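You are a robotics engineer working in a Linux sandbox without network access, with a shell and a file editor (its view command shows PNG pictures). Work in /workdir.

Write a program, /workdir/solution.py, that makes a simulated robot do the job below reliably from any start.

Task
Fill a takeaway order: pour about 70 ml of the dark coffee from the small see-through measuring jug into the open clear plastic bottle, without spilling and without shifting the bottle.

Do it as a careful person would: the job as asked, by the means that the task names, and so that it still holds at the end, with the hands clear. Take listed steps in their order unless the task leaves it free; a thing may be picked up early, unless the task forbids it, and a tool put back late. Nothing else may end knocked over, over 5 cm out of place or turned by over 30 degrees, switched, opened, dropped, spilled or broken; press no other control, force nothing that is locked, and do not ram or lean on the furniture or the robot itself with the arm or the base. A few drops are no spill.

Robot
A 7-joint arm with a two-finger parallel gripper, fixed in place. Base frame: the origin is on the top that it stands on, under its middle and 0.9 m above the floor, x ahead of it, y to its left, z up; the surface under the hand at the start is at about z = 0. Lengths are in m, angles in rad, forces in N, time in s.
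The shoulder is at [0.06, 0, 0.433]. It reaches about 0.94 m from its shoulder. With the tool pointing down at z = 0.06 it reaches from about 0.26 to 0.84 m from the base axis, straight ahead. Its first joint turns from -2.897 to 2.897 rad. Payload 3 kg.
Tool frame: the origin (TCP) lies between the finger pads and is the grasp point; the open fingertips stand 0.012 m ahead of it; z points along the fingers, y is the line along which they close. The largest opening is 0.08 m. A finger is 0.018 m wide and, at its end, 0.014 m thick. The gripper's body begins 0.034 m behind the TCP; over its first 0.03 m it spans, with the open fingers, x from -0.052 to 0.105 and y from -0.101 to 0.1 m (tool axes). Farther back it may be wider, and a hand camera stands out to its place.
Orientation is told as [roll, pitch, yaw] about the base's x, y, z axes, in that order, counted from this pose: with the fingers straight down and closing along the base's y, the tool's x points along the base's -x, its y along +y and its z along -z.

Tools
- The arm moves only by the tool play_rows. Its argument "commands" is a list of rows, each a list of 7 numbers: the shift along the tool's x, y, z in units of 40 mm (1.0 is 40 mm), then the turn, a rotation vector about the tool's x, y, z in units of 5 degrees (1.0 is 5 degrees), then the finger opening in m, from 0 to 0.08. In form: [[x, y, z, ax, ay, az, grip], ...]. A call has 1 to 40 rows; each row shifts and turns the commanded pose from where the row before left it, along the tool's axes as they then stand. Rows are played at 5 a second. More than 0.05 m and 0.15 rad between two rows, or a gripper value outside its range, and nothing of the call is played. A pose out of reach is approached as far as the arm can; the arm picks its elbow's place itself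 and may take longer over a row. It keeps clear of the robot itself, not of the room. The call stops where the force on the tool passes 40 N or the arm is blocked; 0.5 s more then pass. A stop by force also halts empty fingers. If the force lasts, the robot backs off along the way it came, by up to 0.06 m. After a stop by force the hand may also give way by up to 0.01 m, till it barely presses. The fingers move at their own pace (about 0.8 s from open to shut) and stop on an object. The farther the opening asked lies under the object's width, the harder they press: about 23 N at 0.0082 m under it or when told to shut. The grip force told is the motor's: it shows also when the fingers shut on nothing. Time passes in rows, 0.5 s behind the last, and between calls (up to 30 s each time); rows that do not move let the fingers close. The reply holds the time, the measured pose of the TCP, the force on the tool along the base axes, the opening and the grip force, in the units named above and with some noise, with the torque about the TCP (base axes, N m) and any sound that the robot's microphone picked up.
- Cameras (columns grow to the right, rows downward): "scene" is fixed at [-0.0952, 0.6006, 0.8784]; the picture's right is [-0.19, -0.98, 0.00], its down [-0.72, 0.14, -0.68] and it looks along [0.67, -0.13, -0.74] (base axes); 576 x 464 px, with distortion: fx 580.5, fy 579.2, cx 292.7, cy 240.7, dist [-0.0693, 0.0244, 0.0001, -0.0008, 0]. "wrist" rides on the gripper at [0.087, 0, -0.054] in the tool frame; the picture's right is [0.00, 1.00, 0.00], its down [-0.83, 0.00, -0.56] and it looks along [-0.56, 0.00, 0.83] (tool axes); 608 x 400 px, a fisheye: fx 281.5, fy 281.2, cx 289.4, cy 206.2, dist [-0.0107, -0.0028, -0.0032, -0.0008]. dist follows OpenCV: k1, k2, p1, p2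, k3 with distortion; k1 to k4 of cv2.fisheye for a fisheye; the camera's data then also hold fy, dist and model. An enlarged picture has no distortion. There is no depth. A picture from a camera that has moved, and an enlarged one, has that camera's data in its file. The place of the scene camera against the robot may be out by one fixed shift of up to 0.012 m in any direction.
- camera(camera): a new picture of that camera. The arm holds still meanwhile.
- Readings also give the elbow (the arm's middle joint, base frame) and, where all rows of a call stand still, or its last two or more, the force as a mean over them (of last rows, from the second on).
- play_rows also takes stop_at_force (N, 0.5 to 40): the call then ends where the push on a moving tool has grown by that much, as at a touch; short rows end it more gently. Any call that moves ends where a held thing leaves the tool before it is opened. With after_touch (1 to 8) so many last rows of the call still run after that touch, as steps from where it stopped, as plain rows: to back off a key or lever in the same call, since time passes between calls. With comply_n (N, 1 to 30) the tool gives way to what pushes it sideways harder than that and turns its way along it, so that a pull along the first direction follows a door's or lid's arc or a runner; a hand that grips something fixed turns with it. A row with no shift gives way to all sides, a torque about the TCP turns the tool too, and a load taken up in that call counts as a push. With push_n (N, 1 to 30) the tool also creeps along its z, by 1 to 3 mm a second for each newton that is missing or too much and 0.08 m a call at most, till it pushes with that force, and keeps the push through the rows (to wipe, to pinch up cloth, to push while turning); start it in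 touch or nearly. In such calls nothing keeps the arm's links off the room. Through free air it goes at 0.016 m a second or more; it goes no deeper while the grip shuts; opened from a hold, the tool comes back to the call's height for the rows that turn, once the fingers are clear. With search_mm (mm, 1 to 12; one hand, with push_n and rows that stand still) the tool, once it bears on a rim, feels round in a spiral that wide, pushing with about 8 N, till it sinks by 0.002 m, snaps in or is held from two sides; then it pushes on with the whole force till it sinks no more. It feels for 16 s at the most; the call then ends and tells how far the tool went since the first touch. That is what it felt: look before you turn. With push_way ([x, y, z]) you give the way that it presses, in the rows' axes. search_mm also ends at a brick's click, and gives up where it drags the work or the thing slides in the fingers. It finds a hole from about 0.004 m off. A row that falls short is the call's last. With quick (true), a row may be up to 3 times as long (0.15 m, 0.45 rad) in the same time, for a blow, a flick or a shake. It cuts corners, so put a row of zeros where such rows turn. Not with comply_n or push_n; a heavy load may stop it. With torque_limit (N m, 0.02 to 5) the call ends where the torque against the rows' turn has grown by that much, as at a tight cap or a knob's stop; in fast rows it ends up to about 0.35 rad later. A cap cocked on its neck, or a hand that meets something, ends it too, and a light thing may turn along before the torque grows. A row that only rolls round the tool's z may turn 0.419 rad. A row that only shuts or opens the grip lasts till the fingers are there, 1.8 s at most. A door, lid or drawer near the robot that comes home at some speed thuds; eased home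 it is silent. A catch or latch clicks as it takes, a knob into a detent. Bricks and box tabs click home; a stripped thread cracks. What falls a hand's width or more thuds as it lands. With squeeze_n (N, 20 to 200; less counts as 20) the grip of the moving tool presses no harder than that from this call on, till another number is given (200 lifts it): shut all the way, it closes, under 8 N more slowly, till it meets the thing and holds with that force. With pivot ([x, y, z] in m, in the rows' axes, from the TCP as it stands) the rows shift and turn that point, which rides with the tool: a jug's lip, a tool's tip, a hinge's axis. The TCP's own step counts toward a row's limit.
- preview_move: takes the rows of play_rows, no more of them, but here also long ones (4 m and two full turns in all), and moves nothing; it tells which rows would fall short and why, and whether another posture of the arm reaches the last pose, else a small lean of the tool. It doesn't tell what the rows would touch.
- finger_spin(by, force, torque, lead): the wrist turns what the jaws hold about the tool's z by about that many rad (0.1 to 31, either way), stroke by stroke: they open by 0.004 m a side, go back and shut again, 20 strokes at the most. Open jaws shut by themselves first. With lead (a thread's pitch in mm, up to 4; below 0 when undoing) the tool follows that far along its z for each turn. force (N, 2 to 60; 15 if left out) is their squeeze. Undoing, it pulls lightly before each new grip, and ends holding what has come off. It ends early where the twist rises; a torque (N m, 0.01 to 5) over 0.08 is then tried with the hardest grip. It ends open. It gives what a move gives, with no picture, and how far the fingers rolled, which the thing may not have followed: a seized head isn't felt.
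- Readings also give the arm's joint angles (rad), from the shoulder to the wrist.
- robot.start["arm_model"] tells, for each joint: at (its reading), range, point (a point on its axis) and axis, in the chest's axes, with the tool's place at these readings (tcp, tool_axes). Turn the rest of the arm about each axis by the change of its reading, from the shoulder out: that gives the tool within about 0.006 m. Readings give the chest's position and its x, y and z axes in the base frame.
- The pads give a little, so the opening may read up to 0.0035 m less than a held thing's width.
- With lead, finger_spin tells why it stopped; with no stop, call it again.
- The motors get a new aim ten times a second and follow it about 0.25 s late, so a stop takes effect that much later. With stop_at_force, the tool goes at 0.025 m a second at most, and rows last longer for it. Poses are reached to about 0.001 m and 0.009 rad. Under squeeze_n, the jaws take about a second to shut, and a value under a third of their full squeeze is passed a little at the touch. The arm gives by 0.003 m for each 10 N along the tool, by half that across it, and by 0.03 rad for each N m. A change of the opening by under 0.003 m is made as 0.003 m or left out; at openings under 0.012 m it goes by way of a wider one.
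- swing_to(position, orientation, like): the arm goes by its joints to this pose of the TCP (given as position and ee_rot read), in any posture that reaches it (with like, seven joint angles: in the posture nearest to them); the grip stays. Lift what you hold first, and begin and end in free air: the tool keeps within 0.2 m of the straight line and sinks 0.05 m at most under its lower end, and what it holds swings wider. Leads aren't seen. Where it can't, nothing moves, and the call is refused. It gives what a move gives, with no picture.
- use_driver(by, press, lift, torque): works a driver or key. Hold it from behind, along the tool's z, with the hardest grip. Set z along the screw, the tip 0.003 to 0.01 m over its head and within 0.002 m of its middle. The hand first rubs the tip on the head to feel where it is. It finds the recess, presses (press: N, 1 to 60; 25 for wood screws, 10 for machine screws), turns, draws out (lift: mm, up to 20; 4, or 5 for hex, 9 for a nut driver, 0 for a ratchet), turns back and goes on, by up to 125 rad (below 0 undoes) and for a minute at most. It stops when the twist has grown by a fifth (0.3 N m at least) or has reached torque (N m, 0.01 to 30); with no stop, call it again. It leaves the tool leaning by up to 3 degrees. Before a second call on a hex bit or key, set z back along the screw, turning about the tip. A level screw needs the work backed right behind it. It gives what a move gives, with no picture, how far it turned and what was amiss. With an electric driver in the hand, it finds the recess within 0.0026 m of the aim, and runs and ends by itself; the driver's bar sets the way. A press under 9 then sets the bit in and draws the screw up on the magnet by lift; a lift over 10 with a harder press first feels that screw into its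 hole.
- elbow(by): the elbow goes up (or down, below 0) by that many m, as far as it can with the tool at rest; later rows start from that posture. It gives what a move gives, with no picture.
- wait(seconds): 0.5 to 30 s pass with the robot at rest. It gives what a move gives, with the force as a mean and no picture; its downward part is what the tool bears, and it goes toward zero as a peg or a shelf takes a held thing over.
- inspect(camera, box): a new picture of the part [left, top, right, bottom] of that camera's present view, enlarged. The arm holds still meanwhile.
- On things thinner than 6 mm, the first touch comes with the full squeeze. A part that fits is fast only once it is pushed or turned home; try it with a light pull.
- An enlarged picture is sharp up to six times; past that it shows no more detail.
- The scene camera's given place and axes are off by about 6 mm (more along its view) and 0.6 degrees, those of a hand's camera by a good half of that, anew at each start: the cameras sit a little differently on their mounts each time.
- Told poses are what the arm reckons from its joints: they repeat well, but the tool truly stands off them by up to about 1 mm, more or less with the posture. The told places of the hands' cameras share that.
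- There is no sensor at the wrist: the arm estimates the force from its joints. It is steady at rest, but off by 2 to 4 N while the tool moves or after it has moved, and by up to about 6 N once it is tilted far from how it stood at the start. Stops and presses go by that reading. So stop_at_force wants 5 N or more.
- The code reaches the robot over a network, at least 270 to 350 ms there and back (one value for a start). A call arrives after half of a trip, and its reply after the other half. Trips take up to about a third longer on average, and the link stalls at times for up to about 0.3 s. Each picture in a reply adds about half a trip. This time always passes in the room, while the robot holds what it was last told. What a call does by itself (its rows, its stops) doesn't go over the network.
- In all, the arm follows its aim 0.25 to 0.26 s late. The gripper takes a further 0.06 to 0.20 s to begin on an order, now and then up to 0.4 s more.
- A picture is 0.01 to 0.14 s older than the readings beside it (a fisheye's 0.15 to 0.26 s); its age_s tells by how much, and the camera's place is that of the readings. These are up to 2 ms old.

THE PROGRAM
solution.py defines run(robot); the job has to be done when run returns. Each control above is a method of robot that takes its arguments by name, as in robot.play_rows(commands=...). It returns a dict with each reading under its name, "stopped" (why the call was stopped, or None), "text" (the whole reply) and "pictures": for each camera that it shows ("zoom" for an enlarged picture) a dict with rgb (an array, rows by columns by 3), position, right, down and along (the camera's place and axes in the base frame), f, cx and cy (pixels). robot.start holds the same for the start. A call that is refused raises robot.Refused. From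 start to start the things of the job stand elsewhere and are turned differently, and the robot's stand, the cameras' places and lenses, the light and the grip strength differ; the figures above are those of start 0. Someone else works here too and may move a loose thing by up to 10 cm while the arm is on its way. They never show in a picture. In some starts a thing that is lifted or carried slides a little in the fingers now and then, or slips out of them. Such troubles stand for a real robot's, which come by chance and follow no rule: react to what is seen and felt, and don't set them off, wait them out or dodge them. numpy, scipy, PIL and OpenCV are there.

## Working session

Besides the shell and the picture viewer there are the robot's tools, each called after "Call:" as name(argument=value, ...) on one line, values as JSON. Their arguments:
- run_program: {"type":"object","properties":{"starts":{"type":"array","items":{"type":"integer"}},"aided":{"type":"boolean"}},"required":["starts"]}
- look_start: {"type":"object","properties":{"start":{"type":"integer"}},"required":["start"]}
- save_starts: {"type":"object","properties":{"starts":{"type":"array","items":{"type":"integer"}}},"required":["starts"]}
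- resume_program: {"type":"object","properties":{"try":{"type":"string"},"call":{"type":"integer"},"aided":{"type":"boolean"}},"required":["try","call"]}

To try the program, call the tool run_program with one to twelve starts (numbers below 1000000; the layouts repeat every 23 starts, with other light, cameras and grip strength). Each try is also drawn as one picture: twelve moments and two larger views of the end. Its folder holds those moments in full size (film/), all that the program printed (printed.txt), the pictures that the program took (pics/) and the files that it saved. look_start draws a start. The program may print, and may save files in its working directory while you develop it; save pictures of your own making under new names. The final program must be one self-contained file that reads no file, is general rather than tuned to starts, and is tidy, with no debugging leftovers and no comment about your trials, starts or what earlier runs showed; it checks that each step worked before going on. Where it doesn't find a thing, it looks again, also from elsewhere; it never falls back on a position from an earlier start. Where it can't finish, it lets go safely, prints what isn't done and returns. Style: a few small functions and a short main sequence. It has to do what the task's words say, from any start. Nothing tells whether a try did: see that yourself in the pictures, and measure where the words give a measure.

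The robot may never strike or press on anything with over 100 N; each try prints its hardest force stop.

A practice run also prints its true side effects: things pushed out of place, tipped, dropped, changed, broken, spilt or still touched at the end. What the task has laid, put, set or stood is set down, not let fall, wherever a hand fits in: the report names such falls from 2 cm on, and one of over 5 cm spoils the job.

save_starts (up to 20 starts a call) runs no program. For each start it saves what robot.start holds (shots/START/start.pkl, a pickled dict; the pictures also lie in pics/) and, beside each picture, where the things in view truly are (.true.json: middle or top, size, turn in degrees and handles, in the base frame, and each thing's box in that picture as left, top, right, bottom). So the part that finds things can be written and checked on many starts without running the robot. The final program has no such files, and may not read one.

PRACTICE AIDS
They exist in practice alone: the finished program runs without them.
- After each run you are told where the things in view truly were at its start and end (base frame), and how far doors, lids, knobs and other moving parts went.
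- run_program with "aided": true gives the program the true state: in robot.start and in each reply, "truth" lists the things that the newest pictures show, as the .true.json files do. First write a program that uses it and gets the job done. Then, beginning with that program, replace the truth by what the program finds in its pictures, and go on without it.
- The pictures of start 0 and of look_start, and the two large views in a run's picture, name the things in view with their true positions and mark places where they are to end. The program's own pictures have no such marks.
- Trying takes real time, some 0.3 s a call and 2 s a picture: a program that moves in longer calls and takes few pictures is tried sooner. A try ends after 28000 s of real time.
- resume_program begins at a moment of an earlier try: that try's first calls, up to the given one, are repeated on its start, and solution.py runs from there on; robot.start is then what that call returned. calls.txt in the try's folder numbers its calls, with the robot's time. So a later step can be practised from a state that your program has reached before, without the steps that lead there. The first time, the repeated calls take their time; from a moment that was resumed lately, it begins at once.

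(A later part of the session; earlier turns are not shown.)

View /workdir/viz/a.png

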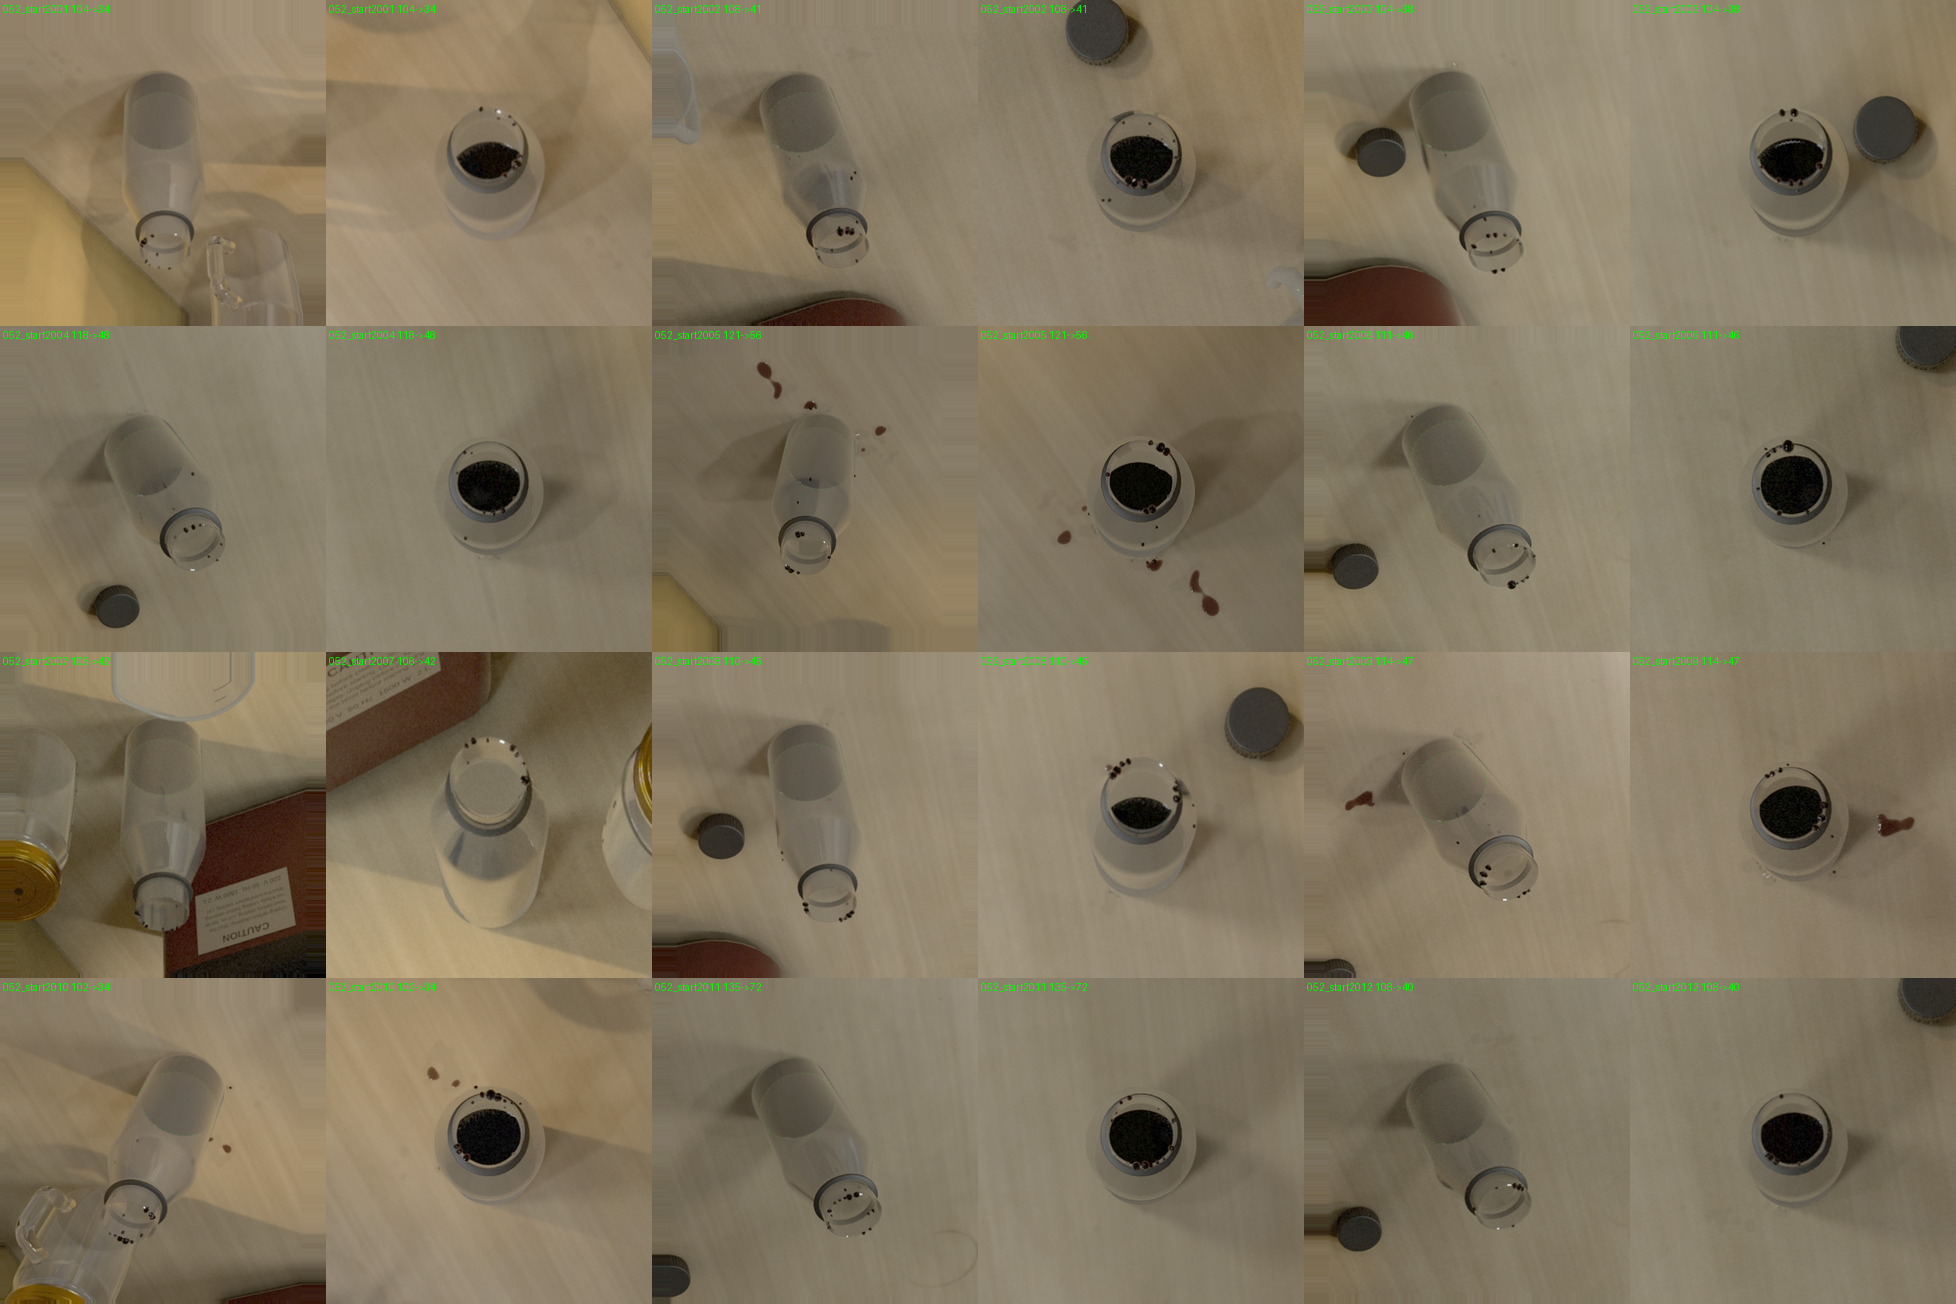

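```bash
cd /workdir && cmp solution.py final_v8.py && wc -l solution.py && cat src/f_job.py
```

```text
1027 solution.py


# ---------------------------------------------------------------- looking around

STRIDE = 18 * DEG
FAINT, CLEAR, SHARP = .35, .4, .54   # edge strengths: of a part just where expected, of one nearby, and beyond doubt


def get_ready(arm):
    """Go to a perch. An arm that lies round the far side of the mast is straightened up and goes over the top."""
    perch = perched(min(bearing(arm.tool[:3, 3]), 80 * DEG))
    try:
        arm.swing(perch)
    except Trouble:
        with suppress(Trouble):
            for posture in (arm.reply["joint angles"], perch):
                arm.swing(np.r_[posture[:3], .8, posture[4:]], 3)
            arm.swing(perch, 3)


def sweep(arm):
    """Look from perch after perch, farther afield if need be; gives the views and both rough places."""
    camera = arm.scene_view
    watched = camera.place - camera.axes[2] * camera.place[2] / camera.axes[2, 2]
    angle = (bearing(watched) + bearing(arm.tool[:3, 3])) / 2
    views, all_cues, tried = [], [], set()
    for spread in (2, 2, 4):
        middle = round(angle / STRIDE)
        for step in sorted(set(range(middle - spread, middle + spread + 1)) - tried):
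            tried.add(step)
            with suppress(Trouble):
                arm.swing(perched(step * STRIDE))
                arm.fingers(OPEN)
                views.append(arm.look())
                all_cues.append(cues(views[-1]))
        if views:
            places, likeness = likeliest(all_cues)
            if min(likeness / [.65, .33]) > 1:
                angle = np.mean([bearing(place) for place in places])
                if round(angle / STRIDE) == middle:
                    break
    if not views or min(likeness / [.65, .33]) < .8:
        raise Trouble("jug and bottle are not both to be found")
    return views, places


class BottleWatch:
    """Checks with the fixed camera, whenever the arm is not in its way, that the bottle stays where it was."""

    def __init__(self, arm, bottle, angle):
        self.arm, self.bottle, self.strength = arm, bottle, 0
        for posture in map(perched, angle + STRIDE * np.array([0, -1, 1, -2, 2, -3])):
            if self.in_sight(posture):
                with suppress(Trouble):
                    arm.swing(posture)
                    self.mark, self.strength = self.sight(bottle + .01 * keys(*np.mgrid[-3:4, -3:4].reshape(2, -1), 0))
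                    break

    def in_sight(self, joints, hold=np.eye(4)):
        return self.arm.chain.clear_of_sight(np.array([joints]), hold, self.arm.scene_view.place, self.bottle) > .015

    def sight(self, guesses):
        """Where this camera sees the bottle, near one of the guesses, and how clearly."""
        sights = [(self.arm.zoom(self.bottle + NECK.mean(0), .07, "scene"), "neck")]
        fits = [refit(Scene(np.eye(4), place, np.zeros(6)), sights, (.006, .002), bottle=.03) for place in guesses]
        seen, (strength,) = max(fits, key=lambda fit: fit[1][0])
        return seen.bottle, strength

    def check(self, hold):
        if self.strength > CLEAR and self.in_sight(self.arm.reply["joint angles"], hold):
            place, strength = self.sight([self.mark])
            if strength < .55 * self.strength or norm(place - self.mark) > .003:
                raise Trouble("the bottle is not where it was")


def survey(arm, aside):
    """Find and measure jug, coffee and bottle, from so far aside; gives them, the wide views and a bottle watch."""
    views, places = sweep(arm)
    middle = np.mean([bearing(place) for place in places])
    watch = BottleWatch(arm, places[1], middle)
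    arm.swing(perched(middle + aside))
    zooms = [[arm.zoom(place + .09 * UP, .1)] for place in places]
    for place, enlarged in zip(places, zooms):
        angle, reach = bearing(place), np.clip(norm(place - SHOULDER) - .1, .5, .66)
        over = pose([*(SHOULDER + reach * outward(angle) + .5 * UP), angle, -28 * DEG]) @ DOWN
        arm.swing(arm.chain.follow(np.array([[angle, 0, 0, 2.1, 0, .6, -np.pi]]), over, 10)[0])
        views.append(arm.look())
        enlarged.append(arm.zoom(place + .09 * UP, .1))
    arm.swing(perched(bearing(places[0])))
    scene, strengths = measure(*places, *zooms)
    if min(strengths[[0, 2, 4, 5]]) < CLEAR:
        raise Trouble("jug and bottle are not both clear to see")
    return scene, views, watch


# ---------------------------------------------------------------- handling the jug

ORDER, NEAR_ENOUGH = 70, 5           # ml
UNSEEN_TILTED, UNSEEN_RUNNING = 6, 13.5      # ml that hug the wall below the coffee's outline
IN_HAND = .02, .01, .004, .001       # reaches of a fit to the held jug


def key_of(jug, near_yaw=0):
    return np.r_[jug[:2, 3], 0, near_yaw + wrap(np.arctan2(jug[1, 0], jug[0, 0]) - near_yaw), 0]


def still_standing(scene, view, parts=("rim", "handle", "coffee"), jug=(.004, .004, 0, 0, 0, .08), about=np.eye(4)):
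    """The scene with the jug's place on the counter brought up to date; it must be near where it was."""
    sights = [(view, part) for part in parts]
    scene, strengths = refit(scene, sights, (.008, .002, .001), jug=jug, level=.002, mount=.3, about=about)
    if strengths[0] < CLEAR:
        raise Trouble("the jug is not where it was")
    return scene


def take(arm, scene, plan):
    """Close the fingers on the jug, looking again on the way in."""
    top, before, _ = way_in(plan.origin, plan.grip, plan.rise)
    above = before + keys(0, 0, .05, 0, 0)
    for leg in ([top, above], [above, before]):
        arm.move(leg)
        scene = still_standing(scene, arm.look())
    arm.move([before, way_in(key_of(scene.jug, plan.origin[3]), plan.grip, plan.rise)[2]], pace=.4)
    arm.fingers(0)
    if not arm.holding:
        raise Trouble("the jug is not between the fingers")
    pinch = pose([*plan.grip[:4], 0])
    scene.jug[:2, 3] += (arm.tool - scene.jug @ pinch)[:2, 3]
    roll = .04 if plan.grip[3] else 0       # the jug's wall and the handle's upright slope
    return still_standing(scene, arm.look(), ("rim", "coffee"), (.003, 0, 0, roll, 0, .05), about=pinch)


def withdraw(arm, place, plan):
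    """Open the fingers, back off the jug and go up: by the way in if that is near, or else straight."""
    def on_way_in():
        return norm((before[:3] - arm.tool[:3, 3]).clip([-1, -1, 0])) < .02

    top, before, on = way_in(place, plan.grip, plan.rise)
    arm.fingers(AJAR)
    with suppress(Trouble):
        if not on_way_in():
            if through_loop(plan.grip):     # a jug that has sunk in the fingers would stay hooked on
                arm.shift(np.clip(on[2] - arm.tool[2, 3], -.03, 0) * UP, pace=.3)
            arm.shift((arm.tool @ inv(pose(on) @ DOWN))[:3, :3] @ (before - on)[:3], pace=.5)
    with suppress(Trouble):
        if on_way_in():
            arm.move([np.r_[top[:2], arm.tool[2, 3], top[3:]], top])
        else:
            arm.shift(max(.33 - arm.tool[2, 3], 0) * UP)
    arm.swing(perched(bearing(arm.tool[:3, 3])), 3)


def find_slipped(scene, sights, tool):
    """The best fit of a jug that may have sunk, tipped and turned in the fingers, but is still between them."""
    fits, pinch, play = [], tool[:3, 3], (.01, .002, .01, .12, .12, .12)
    for drop, tip, twist in qmc.scale(qmc.Halton(3, scramble=False).random(16), [0, 0, -.4], [.025, .55, .4]):
        R = turn(tip * scene.jug[:3, 1]) @ turn(twist * scene.jug[:3, 2])
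        jug = frame(pinch - R @ pinch - drop * UP, R) @ scene.jug
        fit, strengths = refit(scene.with_jug(jug), sights, IN_HAND, play, .003, about=inv(jug) @ tool)
        fits.append((fit, strengths * (not apart(inv(fit.jug) @ tool, inv(scene.jug) @ tool, .04, 45 * DEG))))
    return max(fits, key=lambda fit: fit[1] @ [1, .2])


class HeldJug:
    """The jug in the hand. It is led by keys of its lip, and each look tells anew how it sits in the fingers."""

    def __init__(self, arm, planner, watch, scene, place):
        self.arm, self.planner, self.watch, self.scene = arm, planner, watch, scene
        self.hold = self.first_hold = inv(scene.jug) @ arm.tool
        self.key, self.trail, self.seen = lip_of(place), [], True

    def move(self, *stops, pace=.5, **options):
        stops, self.key = [self.key, *stops], stops[-1]
        self.arm.move(stops, frame(-LIP) @ self.hold, pace, **options)

    def has_room(self, *stops, then=()):
        return self.planner.has_room(self.arm.reply["joint angles"], self.hold, [self.key, *stops], then)

    def look(self):
        """See how the jug sits in the fingers; gives how much it holds."""
        if not self.arm.holding:
            raise Trouble("the jug has left the fingers")
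        view, tool = self.arm.look(), self.arm.tool
        expected, sights = self.scene.with_jug(tool @ inv(self.hold)), [(view, "rim"), (view, "coffee")]
        if self.key[4] < 50 * DEG:
            scene, (rim, _) = refit(expected, sights, IN_HAND, (.01, .0005, .01, .03, .12, .03), .008, about=self.hold)
            if rim < SHARP or apart(scene.jug, expected.jug, .007, 4 * DEG):
                slipped, (other, _) = find_slipped(expected, sights, tool)
                scene, rim = (slipped, other) if other > rim + .02 else (scene, rim)
        else:                               # running coffee is not level, and says nothing about the jug's pose
            seen, (rim,) = refit(expected, sights[:1], IN_HAND[1:], (.002, .0005, .002, .01, .05, .01), about=self.hold)
            slid = apart(seen.jug @ frame(LIP), expected.jug @ frame(LIP), .002, 1.5 * DEG)
            scene, _ = refit(expected.with_jug(seen.jug) if slid else expected, sights[1:], IN_HAND, level=.008)
        self.seen = rim > ((CLEAR + SHARP) / 2 if apart(scene.jug, expected.jug, .003, 2 * DEG) else FAINT)
        self.scene = scene if self.seen else expected
        self.hold = inv(self.scene.jug) @ tool
        if not self.seen or apart(self.hold, self.first_hold, .007, 12 * DEG):
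            raise Trouble("the jug has slipped in the fingers")
        return self.scene.ml

    def carry(self, way):
        for key in way:
            if not self.has_room(key):
                raise Trouble("there is no room to go on, as the jug now sits in the fingers")
            self.trail.append(key)
            self.move(key)
            self.look()
            self.watch.check(self.hold)

    def step_back(self):
        self.trail.pop()
        self.move(self.trail[-1])
        self.look()

    def put_down(self, plan):
        """Stand the jug on the counter: right here if it is low and the hand can leave, or else back on its trail."""
        while self.arm.holding:
            jug = self.arm.tool @ inv(self.hold)
            place = key_of(jug, self.key[3])
            stand, way = lip_of(place, 0 if self.seen else HOVER), way_in(place, plan.grip, plan.rise)
            low = (jug @ frame(LIP))[2, 3] < LIP[2] + .04
            if len(self.trail) < 2 or low and self.has_room(stand, then=between(way[::-1] - way[2], [2, 6])):
                self.key = lip_of(place)
                with suppress(Trouble):
                    self.move(stand, stop_at_force=10)
                return
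            if jug[2, 3] < .01:             # it has sunk onto the counter by itself
                return
            with suppress(Trouble):
                self.step_back()


def pour(jug, keep):
    """Tilt in small steps till keep ml are left in the jug; tilt back, measure, and top up if short."""
    def way_to(tilt):
        return pouring(jug.scene.bottle, jug.key[3], np.linspace(jug.key[4], tilt, 9)[1:])

    rest, steepest = jug.key[4], jug.planner.steepest
    if not jug.has_room(*way_to(steepest)):
        raise Trouble("there is no room to pour, as the jug now sits in the fingers")
    try:
        for _ in range(3):
            jug.move(*way_to(45 * DEG), pace=.7)
            if (left := jug.look() + UNSEEN_TILTED) < keep + NEAR_ENOUGH:
                return
            jug.watch.check(jug.hold)
            jug.move(*way_to(brim_tilt(left) + DEG), pace=.4)
            while (excess := jug.look() + UNSEEN_RUNNING - keep) > 3 and jug.key[4] < steepest:
                jug.move(*way_to(jug.key[4] + np.clip(excess / 20, .7, 1.3) * DEG), pace=.15)
    finally:
        jug.move(*way_to(rest), pace=.7)


def check_reach(arm, plan, bottle, steepest):
    lips = between(plan.carry, [2, 7, 7, 3])
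    if plan.goal is None:
        lips = np.r_[lips, pouring(bottle, lips[-1, 3], np.linspace(lips[-1, 4], steepest, 9)[1:])]
    path = np.r_[pose(way_in(plan.origin, plan.grip, plan.rise)), pose(lips) @ frame(-LIP) @ pose(plan.grip)]
    if not arm.can_follow(path @ DOWN):
        raise Trouble("the planned way is out of reach")


def carry_out(arm, planner, watch, scene, plan, keep):
    """Take the jug and pour or move it. Whatever goes wrong, it is stood down again and the hand goes clear."""
    place = plan.origin
    arm.fingers(AJAR)
    arm.swing(plan.posture, 3)
    try:
        check_reach(arm, plan, scene.bottle, planner.steepest)
        scene = take(arm, scene, plan)
        place = key_of(scene.jug, place[3])
        jug = HeldJug(arm, planner, watch, scene, place)
        try:
            jug.carry([lip_of(place, HOVER), *plan.carry[1:]])
            if plan.goal is None:
                pour(jug, keep)
                while len(jug.trail) > 1:
                    jug.step_back()
            else:
                place = plan.goal
        finally:
            jug.put_down(plan)
    finally:
        withdraw(arm, place, plan)
```

```bash
cd /workdir && sed -i 's/^UNSEEN_TILTED, UNSEEN_RUNNING = 6, 13.5      # ml/UNSEEN_TILTED, UNSEEN_RUNNING = 6, 16        # ml/' src/f_job.py && ./mk.sh && diff solution.py final_v8.py; cp solution.py final_v9.py; python -c "import ast;ast.parse(open('solution.py').read())"; cat v_fin.py | head -80; ls runs | tail -14
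```

```text
1027 solution.py
809c809
< UNSEEN_TILTED, UNSEEN_RUNNING = 6, 16        # ml that hug the wall below the coffee's outline
---
> UNSEEN_TILTED, UNSEEN_RUNNING = 6, 13.5      # ml that hug the wall below the coffee's outline
"""independent check of finished runs, from their pictures only"""
from lib import *
def surveys(d):
    files=sorted(f for f in glob.glob(d+'/pics/*.png') if '000_' not in f); seq=[]; last=None
    for f in files:
        pic=geo.loadpic(f)
        if 'wrist' in f.split('/')[-1]: last=loadv(f); seq.append(('w',last))
        elif 'zoom' in f and norm(np.array(pic['position'])-geo.loadpic(d+'/pics/000_scene.png')['position'])>.02:
            seq.append(('z',f))
    out=[]
    for i in range(len(seq)-5):
        if ''.join(s[0] for s in seq[i:i+6])=='zzwzwz':
            wide=[]; k=i-1
            while k>=0 and seq[k][0]=='w' and abs(seq[k][1].tool[2,3]-seq[i-1][1].tool[2,3])<.01: wide.append(seq[k][1]); k-=1
            if wide: out.append((wide,seq[i][1],seq[i+1][1],loadv(seq[i+3][1],seq[i+2][1]),loadv(seq[i+5][1],seq[i+4][1])))
    return out
def measured(s):
    wide,a,b,c,e=s
    pa=geo.loadpic(a); w=wide[0]
    def tool_for(f):
        p=np.array(geo.loadpic(f)['position']); q=w.place
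        ang=bearing(p)-bearing(q); R=turn(ang*UP)
        return View(geo.loadpic(f),frame(p-R@w.tool[:3,:3]@CAM,R@w.tool[:3,:3]))
    a,b=tool_for(a),tool_for(b)
    places,_=likeliest([cues(v) for v in wide])
    sc,q=measure(*places,[a,c],[b,e]); return sc,q,b,e
def disc(v,sc,zs,rs,a):
    """edge strength (dark inside) of level circles"""
    out=np.zeros((len(zs),len(rs)))
    for i,z in enumerate(zs):
        for j,r in enumerate(rs):
            f=lambda r: v.sample(v.pixels(sc.bottle+keys(r*np.cos(a),r*np.sin(a),z),sc.mount)).mean(-1)
            out[i,j]=np.nanmean(np.clip(f(r+.0007)-f(r-.0007),-.1,.1))
    return out
if __name__=='__main__':
    ims=[];lab=[]
    for d in sys.argv[1:]:
        S=surveys(d); s0,_,_,_=measured(S[0]); sc,q,b,e=measured(S[-1])
        a=np.arctan2(*(b.place-sc.bottle)[1::-1]); zs=np.arange(.015,.05,.00025); rs=np.array([.0289])
        far=disc(b,sc,zs,rs,a+np.pi+np.linspace(-1,1,40))[:,0]; z=zs[far.argmax()]
        print(d[5:],'jug %.0f -> %.0f = %.0f ml;  bottle level %.1f mm = %.0f ml (edge %.3f)'%(s0.ml,sc.ml,s0.ml-sc.ml,z*1000,(z-.004)*2620,far.max()),flush=True)
        top=sc.bottle+BOTTLE_HEIGHT*UP
        for v,half in ((b,.11),(e,.08)):
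            im=(255*(v.picture['rgb']/255.)**.55).astype(np.uint8).copy()
            if half>.1:
                for u in v.pixels(sc.bottle+circle(.0289,.004+70/2620)[::3],sc.mount): cv2.circle(im,tuple(map(int,u.round())),0,(0,255,0),-1)
            c=v.pixels(sc.bottle+(.08 if half>.1 else .12)*UP,sc.mount); r=int(v.picture['f']*half/norm(v.place-top))
            ims.append(cv2.resize(cv2.getRectSubPix(im,(2*r,2*r),tuple(map(float,c))),(480,480),interpolation=cv2.INTER_AREA)); lab.append('%s %.0f->%.0f'%(d[5:],s0.ml,sc.ml))
    mont(ims,'viz/a.png',4 if len(ims)<=12 else 6,scale=1 if len(ims)<=8 else .8 if len(ims)<=12 else .68,labels=lab)
051_start1036
051_start1039
052_start2001
052_start2002
052_start2003
052_start2004
052_start2005
052_start2006
052_start2007
052_start2008
052_start2009
052_start2010
052_start2011
052_start2012
```

Call:
run_program(starts=[2013,2014,2015,2016,2017,2018,2019,2020,2021,2022,2023,2024], aided=false)

```text
start 2013: the program ran to its end; ended at 207 s after 120 calls; force stops 0; side effects: none; picture: runs/053_start2013/film.png
truly, at the start (base frame, m): measuring jug middle [0.142, 0.614, 0.061], turned -82.0 degrees; takeaway bottle middle [0.272, 0.598, 0.084], turned -124.0 degrees; waffle iron lid middle [0.361, 0.182, 0.227], turned to -0.0 degrees (shut 0.0, open 86.0); pastry brush middle [0.587, 0.243, 0.319], turned 12.0 degrees; steel dish middle [0.552, 0.202, 0.3], turned -90.0 degrees; butter lump middle [0.547, 0.179, 0.31], turned -90.0 degrees; waffle iron middle [0.392, 0.182, 0.14], turned -90.0 degrees; waffle heat dial middle [0.182, 0.281, 0.064], turned to 0.0 degrees (shut 0.0, open 210.0)
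truly, at the end (base frame, m): measuring jug middle [0.144, 0.614, 0.061], turned -81.0 degrees; takeaway bottle middle [0.272, 0.598, 0.084], turned -124.0 degrees
truly, parts that move: waffle iron lid turns from 0 (shut) to 86 (open) degrees: -0 at the start, -0 to -0 on the way, -0 at the end; waffle heat dial turns from 0 (shut) to 210 (open) degrees: 0 at the start, 0 to 0 on the way, 0 at the end; blender speed dial turns from 0 (shut) to 120 (open) degrees: 0 at the start, 0 to 0 on the way, 0 at the end
Poured about 76 ml; the jug is back in its place.

start 2014: the program ran to its end; ended at 219 s after 119 calls; force stops 0; side effects: none; picture: runs/053_start2014/film.png
truly, at the start (base frame, m): measuring jug middle [0.138, 0.582, 0.061], turned 159.0 degrees; takeaway bottle middle [0.505, 0.502, 0.084], turned -3.0 degrees; pastry brush middle [0.587, 0.243, 0.319], turned 12.0 degrees; butter lump middle [0.547, 0.179, 0.31], turned -90.0 degrees; steel dish middle [0.552, 0.202, 0.3], turned -90.0 degrees; waffle iron lid middle [0.361, 0.182, 0.227], turned to -0.0 degrees (shut 0.0, open 86.0); waffle iron middle [0.392, 0.182, 0.14], turned -90.0 degrees
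truly, at the end (base frame, m): measuring jug middle [0.14, 0.581, 0.061], turned 159.0 degrees; takeaway bottle middle [0.505, 0.502, 0.084], turned -2.0 degrees
truly, parts that move: waffle iron lid turns from 0 (shut) to 86 (open) degrees: -0 at the start, -0 to -0 on the way, -0 at the end; waffle heat dial turns from 0 (shut) to 210 (open) degrees: 0 at the start, 0 to 0 on the way, 0 at the end; blender speed dial turns from 0 (shut) to 120 (open) degrees: 0 at the start, 0 to 0 on the way, 0 at the end; drive coupling turns from 0 (shut) to 360 (open) degrees: 0 at the start, 0 to 0 on the way, 0 at the end
Poured about 69 ml; the jug is back in its place.

start 2015: the program ran to its end; ended at 210 s after 122 calls; force stops 0; side effects: none; picture: runs/053_start2015/film.png
truly, at the start (base frame, m): measuring jug middle [0.172, 0.568, 0.061], turned -116.0 degrees; takeaway bottle middle [0.441, 0.714, 0.084], turned -90.0 degrees; waffle iron lid middle [0.361, 0.132, 0.227], turned to -0.0 degrees (shut 0.0, open 86.0); waffle heat dial middle [0.182, 0.231, 0.064], turned to 0.0 degrees (shut 0.0, open 210.0)
truly, at the end (base frame, m): measuring jug middle [0.171, 0.569, 0.061], turned -116.0 degrees; takeaway bottle middle [0.441, 0.714, 0.084], turned -90.0 degrees
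truly, parts that move: waffle iron lid turns from 0 (shut) to 86 (open) degrees: -0 at the start, -0 to -0 on the way, -0 at the end; waffle heat dial turns from 0 (shut) to 210 (open) degrees: 0 at the start, 0 to 0 on the way, 0 at the end; blender hood turns from 0 (shut) to 98 (open) degrees: -0 at the start, -0 to -0 on the way, -0 at the end; blender speed dial turns from 0 (shut) to 120 (open) degrees: 0 at the start, 0 to 0 on the way, 0 at the end; drive coupling turns from 0 (shut) to 360 (open) degrees: 0 at the start, 0 to 0 on the way, 0 at the end; frothing disc turns from 0 (shut) to 360 (open) degrees: 0 at the start, 0 to 0 on the way, 0 at the end; pulse key slides from 0 (shut) to 2 (open) mm: -0 at the start, -0 to -0 on the way, -0 at the end
Poured about 70 ml; the jug is back in its place.

start 2016: the program ran to its end; ended at 1180 s after 614 calls; force stops 0; side effects: none; picture: runs/053_start2016/film.png
truly, at the start (base frame, m): measuring jug middle [0.484, 0.461, 0.061], turned 40.0 degrees; takeaway bottle middle [0.161, 0.532, 0.084], turned -82.0 degrees; pastry brush middle [0.587, 0.193, 0.319], turned 12.0 degrees; butter lump middle [0.547, 0.129, 0.31], turned -90.0 degrees; steel dish middle [0.552, 0.152, 0.3], turned -90.0 degrees; waffle iron lid middle [0.361, 0.132, 0.227], turned to -0.0 degrees (shut 0.0, open 86.0); waffle iron middle [0.392, 0.132, 0.14], turned -90.0 degrees
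truly, at the end (base frame, m): measuring jug middle [0.486, 0.466, 0.061], turned 45.0 degrees; takeaway bottle middle [0.161, 0.532, 0.084], turned -82.0 degrees; pastry brush middle [0.587, 0.193, 0.319], turned 12.0 degrees; steel dish middle [0.552, 0.152, 0.3], turned -90.0 degrees; butter lump middle [0.547, 0.129, 0.31], turned -90.0 degrees; waffle iron lid middle [0.361, 0.132, 0.227], turned to -0.0 degrees (shut 0.0, open 86.0)
truly, parts that move: waffle iron lid turns from 0 (shut) to 86 (open) degrees: -0 at the start, -0 to -0 on the way, -0 at the end; waffle heat dial turns from 0 (shut) to 210 (open) degrees: 0 at the start, 0 to 0 on the way, 0 at the end; blender hood turns from 0 (shut) to 98 (open) degrees: -0 at the start, -0 to -0 on the way, -0 at the end; frothing disc turns from 0 (shut) to 360 (open) degrees: 0 at the start, 0 to 0 on the way, 0 at the end; blender speed dial turns from 0 (shut) to 120 (open) degrees: 0 at the start, 0 to 0 on the way, 0 at the end; drive coupling turns from 0 (shut) to 360 (open) degrees: 0 at the start, 0 to 0 on the way, 0 at the end; pulse key slides from 0 (shut) to 2 (open) mm: -0 at the start, -0 to -0 on the way, -0 at the end
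Looking again, since the jug has slipped in the fingers.
Looking again, since the planned way is out of reach.
Looking again, since the planned way is out of reach.
Looking again, since the planned way is out of reach.
Looking again, since the planned way is out of reach.
Looking again, since the planned way is out of reach.
Looking again, since the planned way is out of reach.
Looking again, since the planned way is out of reach.
Looking again, since the planned way is out of reach.
Looking again, since the planned way is out of reach.
Looking again, since the jug has slipped in the fingers.
Poured about 74 ml; the jug is back in its place.

start 2017: the program ran to its end; ended at 426 s after 253 calls; force stops 0; side effects: none; picture: runs/053_start2017/film.png
truly, at the start (base frame, m): measuring jug middle [0.493, 0.479, 0.061], turned 6.0 degrees; takeaway bottle middle [0.23, 0.576, 0.084], turned -53.0 degrees; waffle iron lid middle [0.361, 0.182, 0.227], turned to -0.0 degrees (shut 0.0, open 86.0); pastry brush middle [0.587, 0.243, 0.319], turned 12.0 degrees; steel dish middle [0.552, 0.202, 0.3], turned -90.0 degrees; butter lump middle [0.547, 0.179, 0.31], turned -90.0 degrees; waffle heat dial middle [0.182, 0.281, 0.064], turned to 0.0 degrees (shut 0.0, open 210.0); waffle iron middle [0.392, 0.182, 0.14], turned -90.0 degrees
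truly, at the end (base frame, m): measuring jug middle [0.492, 0.48, 0.061], turned 7.0 degrees; takeaway bottle middle [0.23, 0.576, 0.084], turned -53.0 degrees; pastry brush middle [0.587, 0.243, 0.319], turned 12.0 degrees; butter lump middle [0.547, 0.179, 0.31], turned -90.0 degrees; steel dish middle [0.552, 0.202, 0.3], turned -90.0 degrees; waffle iron lid middle [0.361, 0.182, 0.227], turned to -0.0 degrees (shut 0.0, open 86.0); waffle iron middle [0.392, 0.182, 0.14], turned -90.0 degrees
truly, parts that move: waffle iron lid turns from 0 (shut) to 86 (open) degrees: -0 at the start, -0 to -0 on the way, -0 at the end; waffle heat dial turns from 0 (shut) to 210 (open) degrees: 0 at the start, 0 to 0 on the way, 0 at the end; blender hood turns from 0 (shut) to 98 (open) degrees: -0 at the start, -0 to -0 on the way, -0 at the end; blender speed dial turns from 0 (shut) to 120 (open) degrees: 0 at the start, 0 to 0 on the way, 0 at the end; frothing disc turns from 0 (shut) to 360 (open) degrees: 0 at the start, 0 to 0 on the way, 0 at the end; drive coupling turns from 0 (shut) to 360 (open) degrees: 0 at the start, 0 to 0 on the way, 0 at the end; pulse key slides from 0 (shut) to 2 (open) mm: -0 at the start, -0 to -0 on the way, -0 at the end
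Looking again, since the arm fell short of its goal.
Poured about 70 ml; the jug is back in its place.

start 2018: the program ran to its end; ended at 224 s after 124 calls; force stops 0; side effects: none; picture: runs/053_start2018/film.png
truly, at the start (base frame, m): measuring jug middle [0.36, 0.411, 0.061], turned 48.0 degrees; takeaway bottle middle [0.311, 0.617, 0.084], turned 146.0 degrees; butter lump middle [0.547, 0.129, 0.31], turned -90.0 degrees; steel dish middle [0.552, 0.152, 0.3], turned -90.0 degrees; pastry brush middle [0.587, 0.193, 0.319], turned 12.0 degrees; waffle iron lid middle [0.361, 0.132, 0.227], turned to -0.0 degrees (shut 0.0, open 86.0); waffle iron middle [0.392, 0.132, 0.14], turned -90.0 degrees
truly, at the end (base frame, m): measuring jug middle [0.36, 0.412, 0.061], turned 49.0 degrees; takeaway bottle middle [0.311, 0.617, 0.084], turned 146.0 degrees; pastry brush middle [0.587, 0.193, 0.319], turned 12.0 degrees; waffle iron lid middle [0.361, 0.132, 0.227], turned to -0.0 degrees (shut 0.0, open 86.0); steel dish middle [0.552, 0.152, 0.3], turned -90.0 degrees; butter lump middle [0.547, 0.129, 0.31], turned -90.0 degrees
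truly, parts that move: waffle iron lid turns from 0 (shut) to 86 (open) degrees: -0 at the start, -0 to -0 on the way, -0 at the end; waffle heat dial turns from 0 (shut) to 210 (open) degrees: 0 at the start, 0 to 0 on the way, 0 at the end
Poured about 72 ml; the jug is back in its place.

start 2019: the program ran to its end; ended at 441 s after 232 calls; force stops 0; side effects: none; picture: runs/053_start2019/film.png
truly, at the start (base frame, m): measuring jug middle [0.324, 0.536, 0.061], turned 35.0 degrees; takeaway bottle middle [0.478, 0.492, 0.084], turned 49.0 degrees; butter lump middle [0.547, 0.179, 0.31], turned -90.0 degrees; steel dish middle [0.552, 0.202, 0.3], turned -90.0 degrees; pastry brush middle [0.587, 0.243, 0.319], turned 12.0 degrees; waffle iron lid middle [0.361, 0.182, 0.227], turned to -0.0 degrees (shut 0.0, open 86.0); waffle iron middle [0.392, 0.182, 0.14], turned -90.0 degrees
truly, at the end (base frame, m): measuring jug middle [0.326, 0.534, 0.061], turned 36.0 degrees; takeaway bottle middle [0.478, 0.492, 0.084], turned 49.0 degrees; waffle iron lid middle [0.361, 0.182, 0.227], turned to -0.0 degrees (shut 0.0, open 86.0); pastry brush middle [0.587, 0.243, 0.319], turned 12.0 degrees; steel dish middle [0.552, 0.202, 0.3], turned -90.0 degrees; butter lump middle [0.547, 0.179, 0.31], turned -90.0 degrees
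truly, parts that move: waffle iron lid turns from 0 (shut) to 86 (open) degrees: -0 at the start, -0 to -0 on the way, -0 at the end; waffle heat dial turns from 0 (shut) to 210 (open) degrees: 0 at the start, 0 to 0 on the way, 0 at the end; blender speed dial turns from 0 (shut) to 120 (open) degrees: 0 at the start, 0 to 0 on the way, 0 at the end; frothing disc turns from 0 (shut) to 360 (open) degrees: 0 at the start, 0 to 0 on the way, 0 at the end; drive coupling turns from 0 (shut) to 360 (open) degrees: 0 at the start, 0 to 0 on the way, 0 at the end; blender hood turns from 0 (shut) to 98 (open) degrees: -0 at the start, -0 to -0 on the way, -0 at the end
Poured about 72 ml; the jug is back in its place.

start 2020: the program ran to its end; ended at 325 s after 162 calls; force stops 0; side effects: none; picture: runs/053_start2020/film.png
truly, at the start (base frame, m): measuring jug middle [0.223, 0.565, 0.061], turned 18.0 degrees; takeaway bottle middle [0.527, 0.453, 0.084], turned 5.0 degrees; pastry brush middle [0.587, 0.193, 0.319], turned 12.0 degrees; steel dish middle [0.552, 0.152, 0.3], turned -90.0 degrees; butter lump middle [0.547, 0.129, 0.31], turned -90.0 degrees; waffle iron lid middle [0.361, 0.132, 0.227], turned to -0.0 degrees (shut 0.0, open 86.0); waffle iron middle [0.392, 0.132, 0.14], turned -90.0 degrees; waffle heat dial middle [0.182, 0.231, 0.064], turned to 0.0 degrees (shut 0.0, open 210.0)
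truly, at the end (base frame, m): measuring jug middle [0.232, 0.566, 0.061], turned 19.0 degrees; takeaway bottle middle [0.527, 0.453, 0.084], turned 5.0 degrees
truly, parts that move: waffle iron lid turns from 0 (shut) to 86 (open) degrees: -0 at the start, -0 to -0 on the way, -0 at the end; waffle heat dial turns from 0 (shut) to 210 (open) degrees: 0 at the start, 0 to 0 on the way, 0 at the end; blender hood turns from 0 (shut) to 98 (open) degrees: -0 at the start, -0 to -0 on the way, -0 at the end; blender speed dial turns from 0 (shut) to 120 (open) degrees: 0 at the start, 0 to 0 on the way, 0 at the end; frothing disc turns from 0 (shut) to 360 (open) degrees: 0 at the start, 0 to 0 on the way, 0 at the end; drive coupling turns from 0 (shut) to 360 (open) degrees: 0 at the start, 0 to 0 on the way, 0 at the end
Looking again, since the jug has slipped in the fingers.
Poured about 75 ml; the jug is back in its place.

start 2021: the program ran to its end; ended at 460 s after 247 calls; force stops 0; side effects: none; picture: runs/053_start2021/film.png
truly, at the start (base frame, m): measuring jug middle [0.174, 0.49, 0.061], turned -61.0 degrees; takeaway bottle middle [0.194, 0.802, 0.084], turned 21.0 degrees
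truly, at the end (base frame, m): measuring jug middle [0.174, 0.492, 0.061], turned -59.0 degrees; takeaway bottle middle [0.194, 0.802, 0.084], turned 21.0 degrees; waffle iron lid middle [0.361, 0.182, 0.227], turned to -0.0 degrees (shut 0.0, open 86.0)
truly, parts that move: waffle iron lid turns from 0 (shut) to 86 (open) degrees: -0 at the start, -0 to -0 on the way, -0 at the end; blender hood turns from 0 (shut) to 98 (open) degrees: -0 at the start, -0 to -0 on the way, -0 at the end; waffle heat dial turns from 0 (shut) to 210 (open) degrees: 0 at the start, 0 to 0 on the way, 0 at the end; blender speed dial turns from 0 (shut) to 120 (open) degrees: 0 at the start, 0 to 0 on the way, 0 at the end; pulse key slides from 0 (shut) to 2 (open) mm: -0 at the start, -0 to -0 on the way, -0 at the end; frothing disc turns from 0 (shut) to 360 (open) degrees: 0 at the start, 0 to 0 on the way, 0 at the end; drive coupling turns from 0 (shut) to 360 (open) degrees: 0 at the start, 0 to 0 on the way, 0 at the end
Poured about 62 ml; the jug is back in its place.

start 2022: the program ran to its end; ended at 202 s after 123 calls; force stops 0; side effects: none; picture: runs/053_start2022/film.png
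truly, at the start (base frame, m): measuring jug middle [0.195, 0.492, 0.061], turned -140.0 degrees; takeaway bottle middle [0.195, 0.663, 0.084], turned 0.0 degrees
truly, at the end (base frame, m): measuring jug middle [0.195, 0.492, 0.061], turned -140.0 degrees; takeaway bottle middle [0.195, 0.663, 0.084], turned 0.0 degrees; waffle iron lid middle [0.361, 0.182, 0.227], turned to -0.0 degrees (shut 0.0, open 86.0)
truly, parts that move: waffle iron lid turns from 0 (shut) to 86 (open) degrees: -0 at the start, -0 to -0 on the way, -0 at the end; waffle heat dial turns from 0 (shut) to 210 (open) degrees: 0 at the start, 0 to 0 on the way, 0 at the end; top counter unit drawer slides from 0 (shut) to 475 (open) mm: 0 at the start, 0 to 0 on the way, 0 at the end; blender speed dial turns from 0 (shut) to 120 (open) degrees: 0 at the start, 0 to 0 on the way, 0 at the end
Poured about 71 ml; the jug is back in its place.

start 2023: the program ran to its end; ended at 484 s after 254 calls; force stops 0; side effects: none; picture: runs/053_start2023/film.png
truly, at the start (base frame, m): measuring jug middle [0.201, 0.541, 0.061], turned 36.0 degrees; takeaway bottle middle [0.594, 0.58, 0.084], turned 95.0 degrees
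truly, at the end (base frame, m): measuring jug middle [0.201, 0.541, 0.061], turned 37.0 degrees; takeaway bottle middle [0.594, 0.58, 0.084], turned 95.0 degrees
truly, parts that move: waffle iron lid turns from 0 (shut) to 86 (open) degrees: -0 at the start, -0 to -0 on the way, -0 at the end; blender hood turns from 0 (shut) to 98 (open) degrees: -0 at the start, -0 to -0 on the way, -0 at the end; blender speed dial turns from 0 (shut) to 120 (open) degrees: 0 at the start, 0 to 0 on the way, 0 at the end; frothing disc turns from 0 (shut) to 360 (open) degrees: 0 at the start, 0 to 0 on the way, 0 at the end; waffle heat dial turns from 0 (shut) to 210 (open) degrees: 0 at the start, 0 to 0 on the way, 0 at the end; drive coupling turns from 0 (shut) to 360 (open) degrees: 0 at the start, 0 to 0 on the way, 0 at the end
Poured about 70 ml; the jug is back in its place.

start 2024: the program ran to its end; ended at 440 s after 233 calls; force stops 0; side effects: none; picture: runs/053_start2024/film.png
truly, at the start (base frame, m): measuring jug middle [0.397, 0.777, 0.061], turned 177.0 degrees; takeaway bottle middle [0.515, 0.65, 0.084], turned -141.0 degrees; waffle heat dial middle [0.182, 0.331, 0.064], turned to 0.0 degrees (shut 0.0, open 210.0); waffle iron lid middle [0.361, 0.232, 0.227], turned to -0.0 degrees (shut 0.0, open 86.0)
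truly, at the end (base frame, m): measuring jug middle [0.397, 0.777, 0.061], turned 178.0 degrees; takeaway bottle middle [0.515, 0.65, 0.084], turned -141.0 degrees; waffle iron lid middle [0.361, 0.232, 0.227], turned to -0.0 degrees (shut 0.0, open 86.0); pastry brush middle [0.587, 0.293, 0.319], turned 12.0 degrees; butter lump middle [0.547, 0.229, 0.31], turned -90.0 degrees; steel dish middle [0.552, 0.252, 0.3], turned -90.0 degrees
truly, parts that move: waffle heat dial turns from 0 (shut) to 210 (open) degrees: 0 at the start, 0 to 0 on the way, 0 at the end; waffle iron lid turns from 0 (shut) to 86 (open) degrees: -0 at the start, -0 to -0 on the way, -0 at the end; blender speed dial turns from 0 (shut) to 120 (open) degrees: 0 at the start, 0 to 0 on the way, 0 at the end; blender hood turns from 0 (shut) to 98 (open) degrees: -0 at the start, -0 to -0 on the way, -0 at the end; frothing disc turns from 0 (shut) to 360 (open) degrees: 0 at the start, 0 to 0 on the way, 0 at the end; drive coupling turns from 0 (shut) to 360 (open) degrees: 0 at the start, 0 to 0 on the way, 0 at the end
Poured about 71 ml; the jug is back in its place.
```

```bash
cd /workdir && OMP_NUM_THREADS=1 python v_fin.py runs/053_start*; ls; ls src; cat mk.sh
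```

```text
053_start2013 jug 113 -> 37 = 76 ml;  bottle level 31.8 mm = 73 ml (edge 0.093)
053_start2014 jug 122 -> 53 = 69 ml;  bottle level 30.8 mm = 70 ml (edge 0.086)
053_start2015 jug 110 -> 40 = 70 ml;  bottle level 31.0 mm = 71 ml (edge 0.097)
053_start2016 jug 131 -> 57 = 74 ml;  bottle level 30.5 mm = 69 ml (edge 0.095)
053_start2017 jug 131 -> 61 = 70 ml;  bottle level 32.3 mm = 74 ml (edge 0.083)
053_start2018 jug 118 -> 45 = 72 ml;  bottle level 33.3 mm = 77 ml (edge 0.096)
053_start2019 jug 100 -> 28 = 72 ml;  bottle level 31.5 mm = 72 ml (edge 0.093)
053_start2020 jug 104 -> 29 = 75 ml;  bottle level 32.8 mm = 75 ml (edge 0.087)
053_start2021 jug 115 -> 53 = 61 ml;  bottle level 28.5 mm = 64 ml (edge 0.087)
053_start2022 jug 108 -> 37 = 71 ml;  bottle level 32.8 mm = 75 ml (edge 0.098)
053_start2023 jug 96 -> 25 = 70 ml;  bottle level 32.0 mm = 73 ml (edge 0.097)
053_start2024 jug 102 -> 31 = 71 ml;  bottle level 30.3 mm = 69 ml (edge 0.090)
F.pkl
H.pkl
IN.pkl
R.pkl
R2.pkl
S.pkl
VV.pkl
X.pkl
__pycache__
cal.npy
core.py
data.py
data2.py
det.py
det2.py
dev.py
devlib.py
exp.py
final_v5.py
final_v6.py
final_v7.py
final_v8.py
final_v9.py
find.py
fit.py
geo.py
jugm.py
kin.py
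lay.py
lib.py
meas.pkl
meas.py
mk.sh
mont.py
o1.txt
o2.txt
pics
plan0.py
plan1.py
replay.py
room.py
rs.py
rs2.py
rs3.py
runs
shape0.npy
shape0.py
shots
showlog.py
slip.pkl
slip2.npy
solution.py
src
src_v1
src_v2
src_v3
src_v4
src_v5
src_v6
src_v7
src_v8
start0
summ.py
t1.py
t_1027.py
t_app.py
t_cal.py
t_edge.py
t_hand.py
t_hard.py
t_held.py
t_held2.py
t_held3.py
t_hook.py
t_in.py
t_in2.py
t_junk.py
t_lost.py
t_meas.py
t_meas2.py
t_neck.py
t_nk.py
t_nk2.py
t_noside.py
t_plan.py
t_pour.py
t_rim.py
t_room.py
t_run.py
t_see.py
t_see2.py
t_sg.py
t_side.py
t_sight.py
t_sight2.py
t_slip.py
t_slip2.py
t_stage.py
t_tab.py
t_why.py
t_wn.py
tp.py
tp2.py
tp3.py
tp4.py
tp5.py
trueroom.py
v_arm.py
v_arm2.py
v_bot.py
v_fin.py
v_held.py
v_lay.py
v_n.py
v_raw.py
vis.py
viz
x1.py
x_guard.py
x_lift.py
x_log.py
x_mast.py
x_miss.py
x_miss2.py
x_model.py
x_nopour.py
x_out.py
x_self.py
a_base.py
b_see.py
c_room.py
d_plan.py
e_arm.py
f_job.py
g_run.py
#!/bin/bash
cd /workdir; cat src/[a-g]_*.py "$@" > solution.py; python -m py_compile solution.py && wc -l solution.py
```

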